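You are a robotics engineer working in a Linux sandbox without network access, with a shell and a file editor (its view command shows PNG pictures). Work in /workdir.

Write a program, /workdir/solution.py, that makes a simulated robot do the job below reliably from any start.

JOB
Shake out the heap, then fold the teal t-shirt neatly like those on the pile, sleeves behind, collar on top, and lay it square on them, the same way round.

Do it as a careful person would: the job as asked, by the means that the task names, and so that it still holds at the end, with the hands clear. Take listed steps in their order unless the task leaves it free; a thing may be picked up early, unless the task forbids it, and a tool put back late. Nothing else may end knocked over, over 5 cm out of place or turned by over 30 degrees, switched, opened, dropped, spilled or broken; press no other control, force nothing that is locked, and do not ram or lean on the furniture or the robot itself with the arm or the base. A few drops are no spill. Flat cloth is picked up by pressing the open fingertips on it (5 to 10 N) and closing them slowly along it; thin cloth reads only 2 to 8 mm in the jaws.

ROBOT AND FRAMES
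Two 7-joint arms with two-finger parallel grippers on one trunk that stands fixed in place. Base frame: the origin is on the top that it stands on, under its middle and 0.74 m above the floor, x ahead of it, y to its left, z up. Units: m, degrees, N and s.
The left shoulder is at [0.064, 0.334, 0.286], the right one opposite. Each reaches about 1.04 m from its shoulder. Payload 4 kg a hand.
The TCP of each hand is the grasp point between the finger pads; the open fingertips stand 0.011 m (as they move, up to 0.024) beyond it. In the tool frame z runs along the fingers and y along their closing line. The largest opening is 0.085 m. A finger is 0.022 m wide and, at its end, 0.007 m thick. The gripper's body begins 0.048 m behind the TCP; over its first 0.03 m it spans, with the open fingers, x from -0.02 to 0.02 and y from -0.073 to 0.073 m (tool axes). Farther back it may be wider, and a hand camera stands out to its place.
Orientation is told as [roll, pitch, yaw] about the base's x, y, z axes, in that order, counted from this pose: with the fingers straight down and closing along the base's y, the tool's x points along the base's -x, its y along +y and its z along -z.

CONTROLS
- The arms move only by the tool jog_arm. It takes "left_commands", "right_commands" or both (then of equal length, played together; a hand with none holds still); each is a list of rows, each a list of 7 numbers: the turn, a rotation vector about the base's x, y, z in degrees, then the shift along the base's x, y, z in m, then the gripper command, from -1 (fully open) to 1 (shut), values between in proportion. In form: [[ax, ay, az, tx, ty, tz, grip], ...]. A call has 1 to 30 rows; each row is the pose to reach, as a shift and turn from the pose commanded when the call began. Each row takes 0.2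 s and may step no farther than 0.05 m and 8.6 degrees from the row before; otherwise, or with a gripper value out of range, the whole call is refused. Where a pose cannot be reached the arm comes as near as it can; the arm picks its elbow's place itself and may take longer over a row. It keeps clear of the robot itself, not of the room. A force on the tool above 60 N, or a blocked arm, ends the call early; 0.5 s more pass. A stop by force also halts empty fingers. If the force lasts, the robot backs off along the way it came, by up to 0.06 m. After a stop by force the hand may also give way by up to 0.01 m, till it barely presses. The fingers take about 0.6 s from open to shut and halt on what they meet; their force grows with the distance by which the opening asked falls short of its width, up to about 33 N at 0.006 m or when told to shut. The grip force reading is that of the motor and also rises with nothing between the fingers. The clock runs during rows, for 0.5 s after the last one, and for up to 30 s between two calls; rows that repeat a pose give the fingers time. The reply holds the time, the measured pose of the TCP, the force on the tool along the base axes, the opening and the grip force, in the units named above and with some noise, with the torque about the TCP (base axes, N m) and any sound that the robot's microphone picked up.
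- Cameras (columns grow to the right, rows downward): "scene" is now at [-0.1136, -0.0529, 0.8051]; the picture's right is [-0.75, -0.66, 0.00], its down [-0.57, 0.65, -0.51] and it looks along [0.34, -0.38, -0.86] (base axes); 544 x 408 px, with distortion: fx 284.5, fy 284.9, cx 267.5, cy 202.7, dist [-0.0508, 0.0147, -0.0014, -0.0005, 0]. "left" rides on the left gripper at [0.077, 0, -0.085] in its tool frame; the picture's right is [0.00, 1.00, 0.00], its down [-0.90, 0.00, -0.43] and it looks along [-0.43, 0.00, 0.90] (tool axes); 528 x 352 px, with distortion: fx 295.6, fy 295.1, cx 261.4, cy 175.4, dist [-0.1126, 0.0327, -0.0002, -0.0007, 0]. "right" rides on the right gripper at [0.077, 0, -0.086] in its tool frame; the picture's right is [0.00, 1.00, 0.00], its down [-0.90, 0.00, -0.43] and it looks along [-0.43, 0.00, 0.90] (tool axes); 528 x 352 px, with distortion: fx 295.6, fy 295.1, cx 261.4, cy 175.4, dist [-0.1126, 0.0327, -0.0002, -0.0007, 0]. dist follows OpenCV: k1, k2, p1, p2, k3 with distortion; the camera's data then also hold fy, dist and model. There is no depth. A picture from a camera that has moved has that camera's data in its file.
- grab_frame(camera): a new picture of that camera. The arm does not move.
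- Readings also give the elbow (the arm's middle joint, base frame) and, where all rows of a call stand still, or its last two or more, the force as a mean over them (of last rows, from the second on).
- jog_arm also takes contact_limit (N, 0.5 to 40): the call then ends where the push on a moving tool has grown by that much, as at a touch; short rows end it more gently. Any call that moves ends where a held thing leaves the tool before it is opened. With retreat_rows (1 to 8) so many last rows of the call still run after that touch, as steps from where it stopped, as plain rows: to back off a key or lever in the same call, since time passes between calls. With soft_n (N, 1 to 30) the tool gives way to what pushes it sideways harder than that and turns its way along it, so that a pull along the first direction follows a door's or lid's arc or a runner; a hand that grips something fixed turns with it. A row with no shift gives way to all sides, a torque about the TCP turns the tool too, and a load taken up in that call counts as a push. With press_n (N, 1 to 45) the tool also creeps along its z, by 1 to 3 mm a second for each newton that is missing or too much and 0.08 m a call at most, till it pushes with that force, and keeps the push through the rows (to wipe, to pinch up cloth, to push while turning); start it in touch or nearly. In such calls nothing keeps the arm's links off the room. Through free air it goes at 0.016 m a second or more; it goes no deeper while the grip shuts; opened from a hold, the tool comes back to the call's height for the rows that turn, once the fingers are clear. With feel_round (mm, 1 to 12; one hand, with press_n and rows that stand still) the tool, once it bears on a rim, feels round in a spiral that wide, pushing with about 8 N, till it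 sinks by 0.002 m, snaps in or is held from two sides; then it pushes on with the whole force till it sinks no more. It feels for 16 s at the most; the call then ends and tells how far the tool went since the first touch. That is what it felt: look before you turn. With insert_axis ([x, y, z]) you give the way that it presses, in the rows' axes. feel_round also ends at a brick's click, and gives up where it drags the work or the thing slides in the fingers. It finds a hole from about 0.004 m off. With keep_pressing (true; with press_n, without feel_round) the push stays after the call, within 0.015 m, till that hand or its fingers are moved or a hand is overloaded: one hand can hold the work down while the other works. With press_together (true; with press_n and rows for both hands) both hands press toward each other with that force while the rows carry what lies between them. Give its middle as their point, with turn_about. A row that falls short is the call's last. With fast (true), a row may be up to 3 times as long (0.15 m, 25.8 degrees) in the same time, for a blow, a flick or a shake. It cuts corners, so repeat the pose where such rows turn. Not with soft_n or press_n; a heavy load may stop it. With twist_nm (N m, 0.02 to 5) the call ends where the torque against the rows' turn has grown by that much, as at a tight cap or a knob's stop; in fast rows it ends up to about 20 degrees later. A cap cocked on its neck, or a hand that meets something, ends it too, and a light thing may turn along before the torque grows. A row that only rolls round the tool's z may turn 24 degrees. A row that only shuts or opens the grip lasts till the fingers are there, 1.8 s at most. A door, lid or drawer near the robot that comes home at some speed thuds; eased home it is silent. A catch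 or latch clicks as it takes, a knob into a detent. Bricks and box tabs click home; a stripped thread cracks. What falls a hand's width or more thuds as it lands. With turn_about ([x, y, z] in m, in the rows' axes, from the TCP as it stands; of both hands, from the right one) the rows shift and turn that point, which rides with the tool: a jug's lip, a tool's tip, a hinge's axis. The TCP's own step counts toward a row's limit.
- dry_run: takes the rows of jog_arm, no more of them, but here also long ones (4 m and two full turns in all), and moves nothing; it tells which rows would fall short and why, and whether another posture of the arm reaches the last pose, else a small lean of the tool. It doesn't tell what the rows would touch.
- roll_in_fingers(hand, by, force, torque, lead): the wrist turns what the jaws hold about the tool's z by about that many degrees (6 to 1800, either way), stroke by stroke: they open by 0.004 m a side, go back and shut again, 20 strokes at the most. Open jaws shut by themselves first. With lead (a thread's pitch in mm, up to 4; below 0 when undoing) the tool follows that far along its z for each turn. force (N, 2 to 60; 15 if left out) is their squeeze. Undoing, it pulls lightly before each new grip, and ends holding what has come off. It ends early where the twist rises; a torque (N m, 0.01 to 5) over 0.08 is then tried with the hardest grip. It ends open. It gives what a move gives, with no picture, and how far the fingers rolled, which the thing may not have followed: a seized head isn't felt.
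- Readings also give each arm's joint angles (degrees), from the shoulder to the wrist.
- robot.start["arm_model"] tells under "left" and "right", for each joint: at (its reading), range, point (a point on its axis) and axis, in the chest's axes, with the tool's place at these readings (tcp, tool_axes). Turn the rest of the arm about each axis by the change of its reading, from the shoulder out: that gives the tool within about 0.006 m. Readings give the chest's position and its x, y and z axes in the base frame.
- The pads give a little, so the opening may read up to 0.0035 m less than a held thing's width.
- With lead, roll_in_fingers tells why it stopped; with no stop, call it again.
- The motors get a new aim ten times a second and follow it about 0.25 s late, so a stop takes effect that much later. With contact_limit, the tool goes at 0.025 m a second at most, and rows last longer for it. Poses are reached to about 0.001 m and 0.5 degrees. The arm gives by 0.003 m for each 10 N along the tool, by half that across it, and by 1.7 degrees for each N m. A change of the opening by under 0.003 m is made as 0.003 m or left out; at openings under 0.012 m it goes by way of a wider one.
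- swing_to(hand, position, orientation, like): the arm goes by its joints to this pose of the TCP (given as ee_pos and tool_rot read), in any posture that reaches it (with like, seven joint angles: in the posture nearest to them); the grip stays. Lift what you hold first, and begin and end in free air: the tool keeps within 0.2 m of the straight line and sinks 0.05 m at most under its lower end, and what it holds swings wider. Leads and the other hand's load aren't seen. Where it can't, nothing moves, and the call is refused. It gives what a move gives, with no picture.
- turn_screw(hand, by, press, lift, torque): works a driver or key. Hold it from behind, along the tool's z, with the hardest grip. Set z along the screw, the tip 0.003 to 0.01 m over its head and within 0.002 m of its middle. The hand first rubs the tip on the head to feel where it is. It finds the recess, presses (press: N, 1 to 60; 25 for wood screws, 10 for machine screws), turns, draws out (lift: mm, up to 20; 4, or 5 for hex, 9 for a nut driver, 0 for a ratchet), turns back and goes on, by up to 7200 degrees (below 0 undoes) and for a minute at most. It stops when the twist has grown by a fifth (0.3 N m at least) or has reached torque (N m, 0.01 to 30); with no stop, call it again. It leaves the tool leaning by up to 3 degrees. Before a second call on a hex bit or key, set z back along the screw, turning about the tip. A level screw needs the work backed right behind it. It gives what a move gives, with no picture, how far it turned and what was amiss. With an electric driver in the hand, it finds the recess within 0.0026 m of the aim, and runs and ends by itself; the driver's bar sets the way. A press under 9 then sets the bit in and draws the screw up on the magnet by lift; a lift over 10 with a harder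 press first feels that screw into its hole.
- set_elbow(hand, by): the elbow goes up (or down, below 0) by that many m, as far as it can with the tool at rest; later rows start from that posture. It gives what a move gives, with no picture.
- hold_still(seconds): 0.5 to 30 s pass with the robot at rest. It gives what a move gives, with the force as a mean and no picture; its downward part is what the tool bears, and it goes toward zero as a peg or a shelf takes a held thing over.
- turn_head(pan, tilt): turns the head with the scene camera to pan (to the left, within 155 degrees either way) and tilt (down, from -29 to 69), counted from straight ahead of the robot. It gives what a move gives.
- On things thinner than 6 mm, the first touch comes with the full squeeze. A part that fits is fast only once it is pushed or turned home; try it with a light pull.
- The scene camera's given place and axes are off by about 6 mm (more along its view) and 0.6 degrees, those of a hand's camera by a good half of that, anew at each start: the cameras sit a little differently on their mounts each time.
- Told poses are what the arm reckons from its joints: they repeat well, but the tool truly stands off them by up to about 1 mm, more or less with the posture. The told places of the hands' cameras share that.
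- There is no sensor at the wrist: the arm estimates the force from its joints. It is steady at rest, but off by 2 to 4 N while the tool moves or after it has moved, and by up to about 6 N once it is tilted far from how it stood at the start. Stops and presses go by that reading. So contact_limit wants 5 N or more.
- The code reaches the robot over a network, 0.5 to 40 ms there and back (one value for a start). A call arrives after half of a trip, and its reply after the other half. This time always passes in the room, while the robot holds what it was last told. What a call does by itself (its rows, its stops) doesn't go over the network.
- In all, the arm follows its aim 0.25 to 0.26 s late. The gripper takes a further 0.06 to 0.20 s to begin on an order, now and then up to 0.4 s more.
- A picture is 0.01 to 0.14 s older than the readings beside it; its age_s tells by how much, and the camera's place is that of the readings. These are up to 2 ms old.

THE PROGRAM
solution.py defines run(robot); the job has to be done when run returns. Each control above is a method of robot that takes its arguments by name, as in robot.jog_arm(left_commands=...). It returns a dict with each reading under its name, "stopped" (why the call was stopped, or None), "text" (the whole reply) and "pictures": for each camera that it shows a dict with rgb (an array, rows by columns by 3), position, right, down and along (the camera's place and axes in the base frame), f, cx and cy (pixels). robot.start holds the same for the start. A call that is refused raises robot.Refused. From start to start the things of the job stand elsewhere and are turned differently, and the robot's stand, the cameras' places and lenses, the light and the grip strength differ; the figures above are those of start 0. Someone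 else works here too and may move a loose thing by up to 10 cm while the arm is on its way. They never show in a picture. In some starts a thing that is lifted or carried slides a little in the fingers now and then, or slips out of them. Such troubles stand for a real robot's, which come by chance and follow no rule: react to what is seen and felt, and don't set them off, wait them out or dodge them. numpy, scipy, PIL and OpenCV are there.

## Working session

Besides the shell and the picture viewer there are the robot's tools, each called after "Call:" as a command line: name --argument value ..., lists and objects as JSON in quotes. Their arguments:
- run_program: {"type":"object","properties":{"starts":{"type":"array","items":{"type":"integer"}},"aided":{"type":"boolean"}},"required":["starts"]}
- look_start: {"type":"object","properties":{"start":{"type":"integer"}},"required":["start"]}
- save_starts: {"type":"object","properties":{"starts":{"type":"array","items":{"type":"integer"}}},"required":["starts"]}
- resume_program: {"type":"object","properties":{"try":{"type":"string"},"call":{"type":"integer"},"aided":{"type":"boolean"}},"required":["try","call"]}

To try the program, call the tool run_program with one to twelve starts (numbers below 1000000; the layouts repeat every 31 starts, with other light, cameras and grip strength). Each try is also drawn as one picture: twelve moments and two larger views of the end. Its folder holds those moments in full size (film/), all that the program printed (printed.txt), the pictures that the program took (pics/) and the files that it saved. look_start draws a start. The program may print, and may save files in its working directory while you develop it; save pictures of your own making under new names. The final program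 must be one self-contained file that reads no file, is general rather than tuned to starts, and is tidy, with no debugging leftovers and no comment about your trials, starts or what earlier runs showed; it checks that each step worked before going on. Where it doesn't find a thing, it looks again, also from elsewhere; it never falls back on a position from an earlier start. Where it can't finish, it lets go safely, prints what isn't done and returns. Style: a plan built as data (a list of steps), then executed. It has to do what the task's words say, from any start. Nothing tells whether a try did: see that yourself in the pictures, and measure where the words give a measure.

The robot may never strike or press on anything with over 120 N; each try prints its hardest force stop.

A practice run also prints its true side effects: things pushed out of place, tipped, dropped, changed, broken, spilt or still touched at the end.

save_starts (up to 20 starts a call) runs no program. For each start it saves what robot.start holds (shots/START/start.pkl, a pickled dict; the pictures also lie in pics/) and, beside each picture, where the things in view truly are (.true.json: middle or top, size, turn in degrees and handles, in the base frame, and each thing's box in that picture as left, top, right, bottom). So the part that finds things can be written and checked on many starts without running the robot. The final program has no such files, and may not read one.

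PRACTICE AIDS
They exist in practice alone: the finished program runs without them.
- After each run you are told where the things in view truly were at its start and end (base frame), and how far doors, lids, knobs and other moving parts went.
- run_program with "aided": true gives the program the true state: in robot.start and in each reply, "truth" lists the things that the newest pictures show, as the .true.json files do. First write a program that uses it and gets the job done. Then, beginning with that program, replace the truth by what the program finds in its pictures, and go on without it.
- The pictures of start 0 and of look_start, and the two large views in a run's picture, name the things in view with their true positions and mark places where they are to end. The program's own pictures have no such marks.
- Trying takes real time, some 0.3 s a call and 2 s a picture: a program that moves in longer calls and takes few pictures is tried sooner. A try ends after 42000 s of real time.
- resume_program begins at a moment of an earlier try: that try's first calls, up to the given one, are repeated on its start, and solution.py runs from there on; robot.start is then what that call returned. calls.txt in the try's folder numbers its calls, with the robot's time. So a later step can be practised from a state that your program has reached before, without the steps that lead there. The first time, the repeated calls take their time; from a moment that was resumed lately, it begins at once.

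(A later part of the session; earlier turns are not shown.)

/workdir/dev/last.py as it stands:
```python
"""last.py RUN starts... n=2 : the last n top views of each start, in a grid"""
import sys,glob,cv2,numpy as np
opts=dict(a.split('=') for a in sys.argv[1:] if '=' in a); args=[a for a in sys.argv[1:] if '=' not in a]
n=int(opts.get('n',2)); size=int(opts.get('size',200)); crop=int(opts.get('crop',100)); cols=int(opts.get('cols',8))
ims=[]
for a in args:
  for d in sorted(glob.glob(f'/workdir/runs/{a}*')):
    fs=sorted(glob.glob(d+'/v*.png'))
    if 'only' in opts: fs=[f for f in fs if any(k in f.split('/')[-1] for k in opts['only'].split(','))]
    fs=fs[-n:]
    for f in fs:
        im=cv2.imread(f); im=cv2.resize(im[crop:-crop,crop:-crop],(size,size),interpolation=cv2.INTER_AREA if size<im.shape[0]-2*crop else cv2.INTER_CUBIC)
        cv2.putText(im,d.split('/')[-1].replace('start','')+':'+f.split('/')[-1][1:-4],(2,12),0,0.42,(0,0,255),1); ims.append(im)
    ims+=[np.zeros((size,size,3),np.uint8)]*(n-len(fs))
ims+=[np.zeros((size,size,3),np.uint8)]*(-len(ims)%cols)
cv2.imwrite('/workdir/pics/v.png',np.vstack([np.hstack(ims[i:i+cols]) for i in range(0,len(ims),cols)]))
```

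View /workdir/pics/v.png

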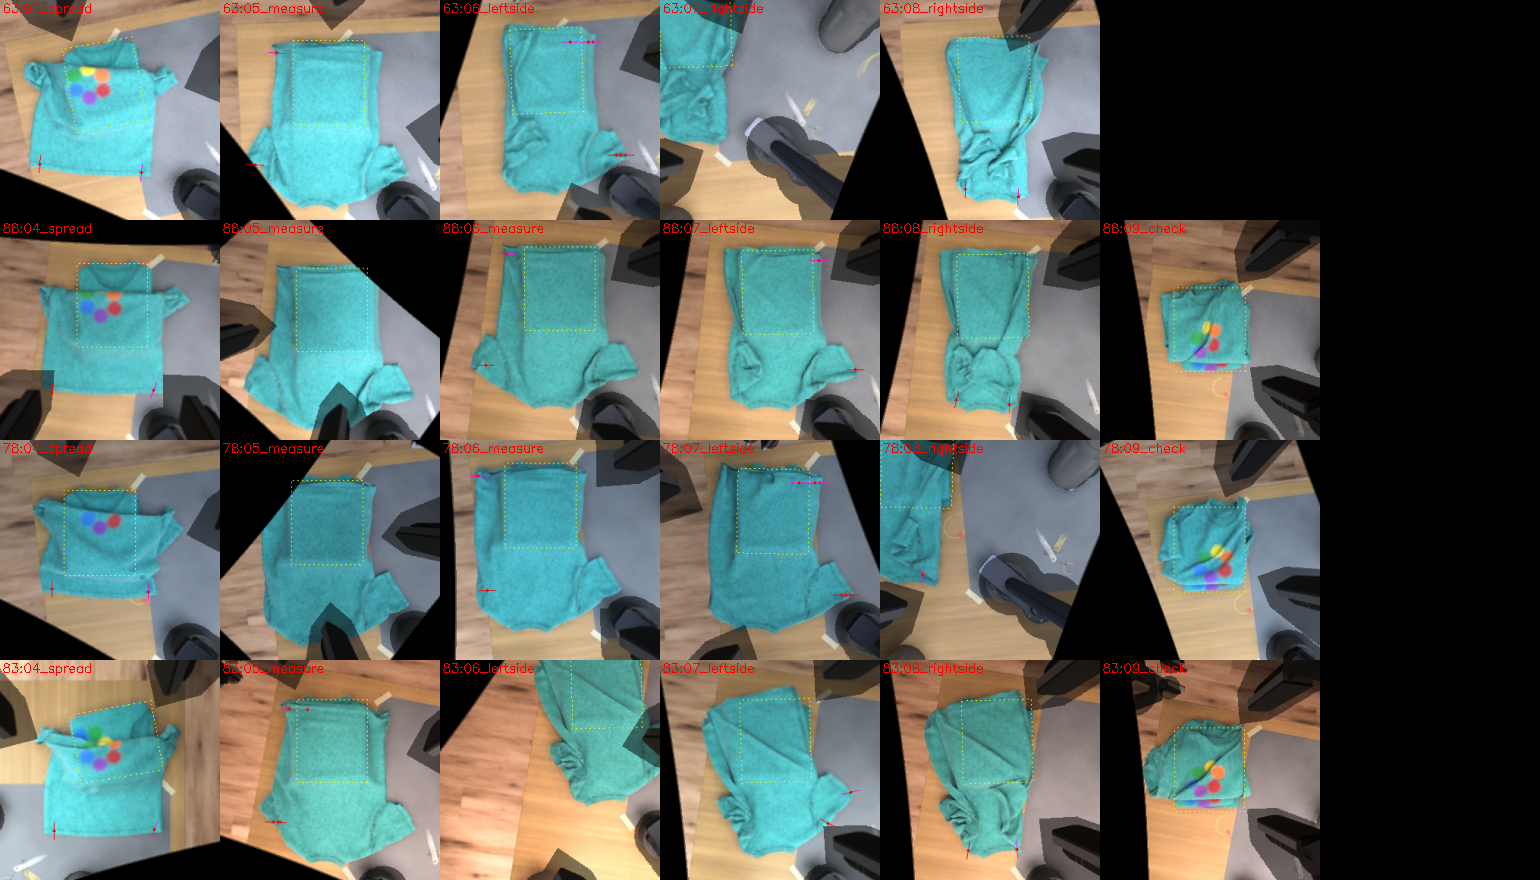

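```bash
cd /workdir; for d in runs/016_* runs/017_*; do echo -n "$(basename $d): "; grep -B1 ' taut ' $d/log.txt | grep -o 'in row [0-9]*\|taut [0-9.]*\|F\[[^]]*\]' | tr '\n' ' ' | sed 's/in row /r/g; s/, /,/g' | cut -c1-230; echo; done; grep -h "^ *[0-9]* .*contact_limit" runs/017_start62/calls.txt | cut -c1-300 | head -3; head -c 600 runs/017_start62/calls.txt
```

```text
016_start31: r4 taut 0.438 F[1.5,-3.5,-0.8] F[-1.1,3.2,-0.4] r1 taut 0.29 F[-0.7,-2.5,-3.0] F[0.9,2.3,0.8] 

016_start32: r4 taut 0.439 F[4.4,-0.3,-1.2] F[-4.4,1.7,-0.3] r1 taut 0.287 F[-2.6,-0.5,-0.7] F[2.3,3.4,0.4] 

016_start34: r3 taut 0.418 F[1.5,-2.8,-0.5] F[-0.3,1.1,-0.8] r2 taut 0.492 F[1.2,-2.4,-0.2] F[-1.3,2.5,-2.2] r2 taut 0.332 F[-1.5,-2.7,-0.3] F[3.4,2.0,-1.9] 

016_start36: r3 taut 0.411 F[0.3,-2.1,-0.5] F[-1.0,1.8,-0.1] r1 taut 0.293 F[1.4,-1.1,0.9] F[-2.1,0.7,-0.8] r1 taut 0.263 F[1.1,-1.8,0.7] F[-1.6,1.1,-1.4] r1 taut 0.303 F[1.1,-3.8,0.2] F[-2.5,2.3,-0.8] 

016_start39: r3 taut 0.431 F[-1.1,-1.4,1.2] F[1.0,2.2,-0.9] r1 taut 0.303 F[1.3,-3.5,0.3] F[-1.3,3.7,-1.2] 

016_start42: r4 taut 0.46 F[2.9,-0.8,-2.2] F[-1.4,1.5,-2.2] r1 taut 0.292 F[-3.3,-0.6,-0.8] F[0.2,3.3,-0.3] r2 taut 0.498 F[0.7,0.3,-1.1] F[0.4,1.9,-1.6] 

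016_start44: r3 taut 0.43 F[1.0,-2.2,-0.9] F[-0.8,1.4,0.3] r1 taut 0.297 F[2.3,-1.4,-1.1] F[-1.9,1.4,-0.7] 

016_start45: r3 taut 0.408 F[0.9,-4.6,0.9] F[-0.6,2.3,-0.9] r1 taut 0.296 F[-0.2,-5.4,0.3] F[-2.2,3.8,0.6] 

016_start47: r3 taut 0.412 F[0.6,-3.9,0.8] F[0.4,5.5,0.5] r2 taut 0.301 F[-2.5,0.1,1.1] F[2.7,1.3,2.1] 

016_start48: r4 taut 0.437 F[-2.1,-3.2,0.8] F[1.7,3.2,1.8] r1 taut 0.295 F[0.2,-4.6,-0.8] F[0.7,1.4,1.5] 

016_start58: r4 taut 0.434 F[-1.7,-1.1,-0.3] F[-0.2,2.3,-0.7] r1 taut 0.29 F[0.5,-0.9,0.2] F[-1.4,1.8,0.4] 

016_start60: r4 taut 0.434 F[0.9,-2.0,0.3] F[-2.1,0.9,1.5] r1 taut 0.291 F[-2.6,0.2,-0.5] F[-0.2,2.5,1.1] 

017_start62: r2 taut 0.25 F[-1.7,1.3,-3.0] F[-1.8,-0.8,-0.5] r1 taut 0.264 F[-1.5,-2.1,-1.5] F[-1.5,-0.6,0.1] 

017_start63: r4 taut 0.392 F[-0.1,-2.6,-0.2] F[1.5,-1.3,1.1] r2 taut 0.3 F[-2.4,-3.1,-1.9] F[0.8,1.1,-1.8] 

017_start67: r5 taut 0.429 F[0.4,-1.9,-2.0] F[-1.5,2.3,0.1] r2 taut 0.302 F[3.0,-0.2,-1.2] F[-3.6,3.3,-0.4] 

017_start70: r4 taut 0.426 F[-2.5,-0.7,-0.7] F[0.9,1.6,-0.8] r2 taut 0.293 F[1.9,-2.4,-1.0] F[-2.7,1.9,-0.3] 

017_start75: r5 taut 0.429 F[-1.1,-1.8,-0.8] F[0.4,5.5,0.0] r2 taut 0.305 F[-0.1,-1.8,-0.4] F[-1.2,5.0,0.7] 

017_start76: 
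017_start78: r4 taut 0.416 F[-1.3,-1.0,0.4] F[1.5,1.1,-0.1] r2 taut 0.292 F[-1.7,-2.0,-1.4] F[0.7,1.3,0.3] 

017_start79: r5 taut 0.439 F[-0.3,-1.1,0.1] F[3.0,2.3,0.3] r2 taut 0.29 F[1.5,-2.5,1.0] F[0.6,2.7,0.9] 

017_start82: r4 taut 0.428 F[-3.9,-2.9,1.0] F[4.8,5.5,0.6] r2 taut 0.302 F[1.5,-2.7,1.3] F[-0.4,4.3,-0.1] 

017_start83: r4 taut 0.413 F[2.8,-1.4,0.8] F[-1.2,2.1,0.3] r2 taut 0.298 F[-2.6,-2.4,-1.0] F[3.2,2.1,-0.5] 

017_start88: r4 taut 0.42 F[-2.0,-3.0,-0.2] F[1.7,-0.1,-0.3] r2 taut 0.295 F[-1.7,-2.5,0.0] F[0.5,-0.1,-1.5] 

017_start89: r4 taut 0.426 F[-3.8,-2.1,-1.2] F[1.2,0.6,-1.0] r2 taut 0.297 F[0.4,-3.0,0.1] F[-1.5,2.9,1.2] 

1 7.7 s swing_to
2 15.6 s swing_to
3 15.6 s grab_frame
4 19.3 s swing_to
5 20.0 s jog_arm
6 20.0 s grab_frame
7 24.4 s swing_to
8 25.1 s jog_arm
9 25.1 s grab_frame
10 26.8 s swing_to
11 27.6 s jog_arm
12 27.6 s grab_frame
13 52.4 s swing_to
14 53.1 s jog_arm
15 53.1 s grab_frame
16 59.9 s swing_to
17 66.8 s swing_to
18 67.5 s jog_arm
19 67.5 s grab_frame
20 68.3 s jog_arm
21 68.3 s grab_frame
22 70.0 s jog_arm
23 76.1 s jog_arm
24 78.6 s jog_arm
25 83.5 s jog_arm
26 85.3 s jog_arm
27 88.0 s jog_arm
28 93.8 s jog_arm
29 98.3 s swing_to
30 101.1 s swing_to
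31 102.6 s jog_arm
32 102.6 s grab_fra
```

```bash
cd /workdir; for s in 79 82 70; do sed -n '/STEP half/,/folded/p' runs/017_start$s/log.txt | grep -v 'shift\|w0.085' | cut -c1-250; done; python3 dev/last.py 017_start79 017_start82 017_start70 017_start89 017_start75 017_start62 only=rightside,half n=1 size=330 crop=80 cols=6; cp pics/v.png pics/a.png; python3 - <<'E'
import cv2,glob,numpy as np
ims=[]
for s in (79,82,70,89,75,62):
    f=sorted(glob.glob(f'/workdir/runs/017_start{s}/v*stack.png'))
    ims.append(cv2.resize(cv2.imread(f[0])[80:-80,80:-80],(330,330),interpolation=cv2.INTER_CUBIC) if f else np.zeros((330,330,3),np.uint8))
cv2.imwrite('/workdir/pics/v.png',np.vstack([cv2.imread('/workdir/pics/a.png'),np.hstack(ims)]))
E
```

```text
 208.1  1708 STEP half
 208.1  1708    outline s -0.0 0.44 0.03:-79/84 0.06:-86/89 0.12:-92/90 0.18:-91/89 0.24:-95/88 0.30:-94/96 0.36:-95/97 0.40:-94/100
 208.1  1708    route 12.1 l at [0.142, 0.07] yaw 305 lean 0/11 r at [0.188, -0.066] yaw 305 lean 18/22
 226.1  1779    fingers l w0.0000 g26 z0.027 F[0.6, 0.0, 7.8] r w0.0000 g23 z0.029 F[1.8, 0.2, 8.1]
 226.1  1779 TROUBLE the left hand caught no cloth -> None l w0.0000 g26 z0.027 F[0.6, 0.0, 7.8] r w0.0000 g23 z0.029 F[1.8, 0.2, 8.1]
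 228.3  1813 STEP half
 228.3  1813    outline s -0.0 0.44 0.03:-79/84 0.06:-86/89 0.12:-92/90 0.18:-91/89 0.24:-95/88 0.30:-94/96 0.36:-95/97 0.40:-94/100
 228.3  1813    route 11.6 l at [0.153, 0.074] yaw 305 lean 0/11 r at [0.199, -0.062] yaw 305 lean 18/22
 239.2  1911    fingers l w0.0032 g32 z0.028 F[0.3, 0.8, 7.1] r w0.0043 g26 z0.029 F[2.4, -0.2, 8.3]
 245.7  2090 STEP stack
 253.7  2110    truth own [[0.525, 0.189, 0.004], [0.558, 0.101, 0.005], [0.499, 0.132, 0.009], [0.548, 0.102, 0.014]] neck [0.599, 0.157, 0.01] top 0.037 open 0.3 corners [[0.431, -0.01, 0.015], [0.626, 0.11, 0.024], [0.575, 0.236, 0.012], [0.364, 0
 253.7  2110    look v08_stack.png left eye [0.468, 0.108, 0.442]
 253.7  2110    folded [0.495, 0.118] 25.494 0.221 0.194
 228.7  1876 STEP half
 228.7  1876    outline s 0.0 0.437 0.03:-104/93 0.06:-100/95 0.12:-90/94 0.18:-91/91 0.24:-88/94 0.30:-94/96 0.36:-103/97 0.40:-106/95
 228.7  1876    route 7.3 r at [0.213, 0.008] yaw 151 lean 18/35 l at [0.33, -0.069] yaw 331 lean 6/22
 244.6  1984    fingers l w0.0023 g28 z0.028 F[-0.4, 0.1, 7.5] r w0.0032 g28 z0.028 F[3.3, 1.7, 7.2]
 251.5  2144 STEP stack
 260.2  2152    truth own [[0.458, 0.358, 0.004], [0.535, 0.288, 0.005], [0.458, 0.249, 0.011], [0.465, 0.3, 0.009]] neck [0.5, 0.374, 0.002] top 0.041 open 0.32 corners [[0.447, 0.133, 0.017], [0.573, 0.267, 0.012], [0.41, 0.422, 0.014], [0.302, 0.2
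 260.2  2153    look v11_stack.png left eye [0.422, 0.246, 0.443]
 260.2  2153    folded [0.433, 0.279] 51.454 0.221 0.218
 200.6  1726 STEP half
 200.6  1726    outline s 0.0 0.445 0.03:-86/96 0.06:-95/98 0.12:-99/97 0.18:-102/98 0.24:-103/99 0.30:-102/104 0.36:-103/101 0.40:-100/97
 200.6  1726    route 11.1 r at [0.559, 0.128] yaw -61 lean 0/11 l at [0.485, 0.247] yaw 119 lean 6/50
 226.5  1933    fingers l w0.0041 g40 z0.028 F[-1.0, 0.5, 5.8] r w0.0020 g8 z0.028 F[-1.1, -1.5, 7.1]
 228.1  1986    fingers l w0.0041 g40 z0.028 F[-1.0, 0.5, 5.8] r w0.0007 g40 z0.028 F[-2.1, -1.5, 3.4]
 228.1  1986 TROUBLE the right hand caught no cloth -> None l w0.0041 g40 z0.028 F[-1.0, 0.5, 5.8] r w0.0007 g40 z0.028 F[-2.1, -1.5, 3.4]
 231.4  2053 STEP half
 231.4  2053    outline s 0.0 0.445 0.03:-86/95 0.06:-95/98 0.12:-99/97 0.18:-102/98 0.24:-103/99 0.30:-102/104 0.36:-103/101 0.40:-100/97
 231.4  2053    route 10.0 r at [0.549, 0.122] yaw -61 lean 0/11 l at [0.475, 0.241] yaw 119 lean 6/50
 241.3  2158    fingers l w0.0051 g37 z0.028 F[-0.9, 1.4, 7.8] r w0.0037 g35 z0.028 F[-0.1, -0.4, 6.6]
 247.6  2342 STEP stack
 258.2  2360    truth own [[0.208, -0.054, 0.004], [0.163, 0.036, 0.009], [0.17, -0.005, 0.001], [0.181, -0.003, 0.02]] neck [0.164, -0.014, 0.035] top 0.054 open 0.31 corners [[0.167, -0.109, 0.027], [0.353, -0.004, 0.022], [0.24, 0.162, 0.004], [0.
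 258.2  2360    look v08_stack.png right eye [0.248, 0.035, 0.441]
 258.2  2360    folded [0.213, 0.023] -144.349 0.225 0.212
```

View /workdir/pics/v.png

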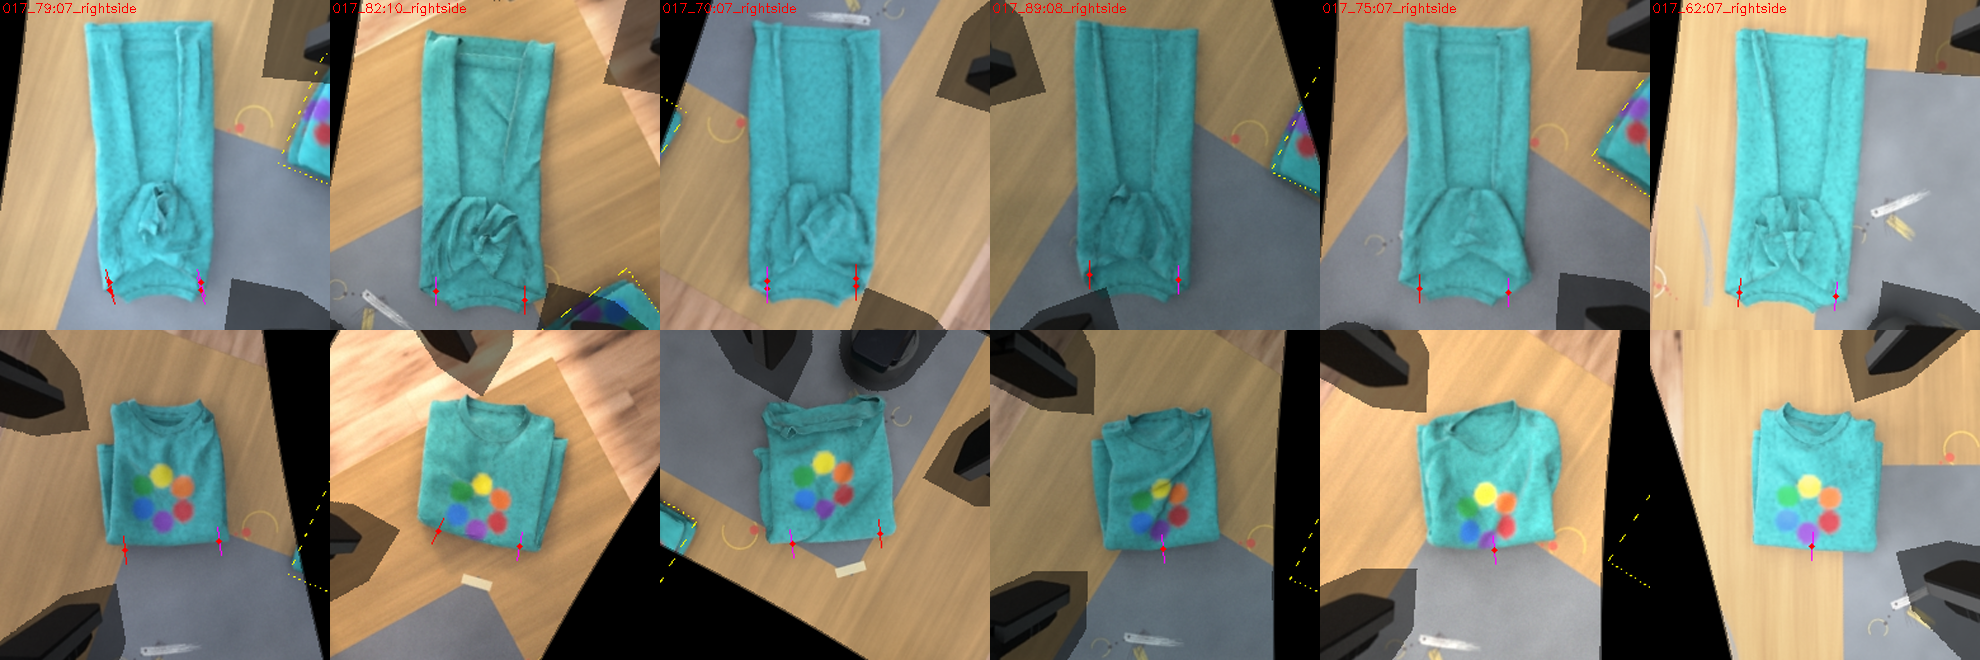

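```bash
cd /workdir; grep -n "hem_turn" /tmp/src_014/*.py | cut -c1-220; for s in 13 29; do sed -n '/STEP spread/,/STEP left/p' runs/014_start$s/log.txt | grep -v 'shift\|w0.085' | cut -c1-200 | head -12; done; sed -n 1,60p /tmp/src_014/v2.py | cut -c1-200; grep -h "style\|fingers" runs/015_start31/log.txt | head -20 | cut -c1-160
```

```text
/tmp/src_014/e_routes.py:14:    hem_turn, sleeve_turn, side_pull, tip_inset = 90, 0, 0.005, 0.022
/tmp/src_014/e_routes.py:114:                                      (hem, max(abs(hem[1]), BODY_HALF - 0.018), Tune.hem_turn, Tune.side_pull)):
/tmp/src_014/v2.py:2:    S=[{},dict(side_lean=0,side_sweep=0),dict(side_lean=45,side_rise=0.04),dict(sleeve_turn=90),dict(hem_turn=0),dict(side_rise=0.08)]
  51.4   629 STEP spread
  53.8   632    truth own [[0.324, 0.244, 0.002], [0.231, -0.057, 0.008], [0.448, -0.202, 0.011], [0.593, 0.177, 0.008]] neck [0.432, 0.037, 0.002] top 0.029 open 0.66
  53.8   632    look v04_spread.png right eye [0.338, -0.021, 0.56]
  53.8   633    route 1.4 l at [0.329, 0.213] yaw 253 lean 6/11 r at [0.251, -0.04] yaw 73 lean 6/11
  57.2   635    elbow off left 0.161 twist -90 [-26.0, 32.1, -58.3, 130.5, 37.2, 35.8, 48.5]
  59.4   637    set_elbow left [0.3, 21.0, -20.6, 131.1, 2.0, 29.0, 85.7]
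  62.7   701    fingers l w0.0032 g22 z0.027 F[-0.5, 1.9, 6.8] r w0.0036 g22 z0.027 F[0.5, -0.2, 9.7]
  67.2   803    STOP jog_arm stopped in row 1 (right hand): the force on the tool changed by as much as was asked; the commanded pose now lies on the
  67.2   803    taut 0.288 l w0.0032 g22 z0.473 F[1.6, -2.2, -0.3] r w0.0036 g22 z0.472 F[-0.6, 2.0, -1.2]
  70.2   870    truth own [[0.227, 0.149, 0.457], [0.387, -0.105, 0.453], [0.43, -0.072, 0.119], [0.287, 0.239, 0.141]] neck [0.357, 0.049, 0.053] top 0.469 open 0.24
  76.5  1000 STEP measure
  79.1  1020    truth own [[0.522, 0.319, 0.025], [0.682, 0.068, 0.016], [0.451, -0.175, 0.002], [0.206, 0.206, 0.008]] neck [0.25, -0.032, 0.002] top 0.026 open 0.97
  99.4  1574 STEP spread
 101.7  1577    truth own [[0.097, -0.206, 0.002], [0.227, 0.07, 0.011], [0.495, 0.045, 0.011], [0.277, -0.314, 0.003]] neck [0.288, -0.091, 0.009] top 0.036 open 0.64
 101.7  1577    look v05_spread.png right eye [0.282, -0.085, 0.56]
 101.7  1578    route 11.4 l at [0.236, 0.038] yaw 244 lean 12/35 r at [0.124, -0.194] yaw 84 lean 24/35
 113.2  1748    fingers l w0.0036 g26 z0.027 F[0.5, 0.1, 7.3] r w0.0039 g7 z0.027 F[-0.2, 1.9, 5.8]
 119.5  1926    fingers l w0.0036 g27 z0.027 F[0.3, 0.0, 7.2] r w0.0039 g5 z0.029 F[-1.4, 1.4, 2.1]
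 124.8  2055    STOP jog_arm stopped in row 1 (right hand): the force on the tool changed by as much as was asked; the commanded pose now lies on the
 124.8  2055    taut 0.289 l w0.0036 g26 z0.473 F[-1.0, -1.7, -0.1] r w0.0039 g5 z0.475 F[-0.1, 2.0, -0.8]
 130.2  2180    truth own [[0.416, -0.304, 0.442], [0.48, -0.019, 0.456], [0.491, -0.013, 0.126], [0.45, -0.335, 0.157]] neck [0.477, -0.167, 0.068] top 0.472 open 0.14
 136.4  2316    elbow off left 0.139 twist -48 [16.6, 30.0, -52.3, 123.8, 20.7, 37.4, 22.3]
 136.4  2316    elbow off right 0.15 twist 28 [89.3, 33.5, 55.8, 135.8, -20.4, 61.7, 62.2]
 136.4  2316 STEP measure
def variant(s):
    S=[{},dict(side_lean=0,side_sweep=0),dict(side_lean=45,side_rise=0.04),dict(sleeve_turn=90),dict(hem_turn=0),dict(side_rise=0.08)]
    H=[{},dict(half_lean=0),dict(half_lean=50,half_pinch=0.03),dict(half_pinch=0.03,half_rise=0.13)]
    C=[{},dict(carry_lean=40),dict(carry_two=True),dict(carry_inset=0.03),dict(carry_inset=0.005,carry_gap=0.06,carry_lean=40)]
    T={5:(0,0,0,0),7:(1,1,1,1),25:(2,2,0,2),12:(0,3,0,3),13:(1,4,3,2),17:(2,5,1,4),27:(0,1,0,0),24:(1,2,1,3),19:(2,3,2,1),29:(0,4,3,4),4:(1,5,0,0),1:(2,0,1,0)}
    a,b,c,d=T.get(s,(1,0,0,0))
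    v=dict(tip_inset=(0.016,0.023,0.030)[a],**S[b],**H[c],**C[d])
    for a,b in v.items(): setattr(Tune,a,b)
    log('start',s,v)
  20.5    20    fingers l w0.0853 g0 z0.270 F[1.6, -0.5, -1.1] r w0.0853 g0 z0.335 F[1.0, -2.1, -0.8]
  25.0    25    fingers l w0.0853 g0 z0.270 F[1.6, -0.4, -1.2] r w0.0853 g0 z0.395 F[0.6, -0.4, 0.8]
  27.4    27    fingers l w0.0853 g0 z0.270 F[1.6, -0.4, -1.1] r w0.0853 g0 z0.395 F[-1.6, -0.2, 1.5]
  45.3    99    fingers l w0.0853 g0 z0.270 F[1.7, -0.4, -1.1] r w0.0853 g0 z0.276 F[1.0, -0.7, 0.9]
  57.9   110    fingers l w0.0853 g0 z0.170 F[3.2, -1.1, 1.2] r w0.0853 g0 z0.170 F[-0.9, -1.0, 0.6]
  58.6   111    fingers l w0.0853 g0 z0.170 F[3.2, -1.1, 1.2] r w0.0853 g0 z0.170 F[-0.9, -0.9, 0.6]
  66.0   118    fingers l w0.0853 g0 z0.271 F[3.0, -2.3, -1.7] r w0.0853 g0 z0.455 F[0.8, -0.9, -1.1]
  82.9   133    fingers l w0.0853 g0 z0.270 F[0.6, -1.3, -3.1] r w0.0853 g0 z0.455 F[0.2, 0.3, -0.8]
 106.7   153    fingers l w0.0853 g0 z0.455 F[2.4, -1.5, -0.1] r w0.0853 g0 z0.270 F[-0.5, 0.3, 0.9]
 119.2   164    fingers l w0.0853 g0 z0.455 F[2.6, 0.9, -1.4] r w0.0853 g0 z0.270 F[0.4, 1.0, 0.9]
 133.5   177    fingers l w0.0853 g0 z0.270 F[0.3, -2.7, -2.3] r w0.0853 g0 z0.455 F[1.2, -1.9, -0.6]
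 153.2   193    fingers l w0.0853 g0 z0.270 F[1.9, 0.4, -1.5] r w0.0853 g0 z0.455 F[0.5, 0.2, -1.0]
```

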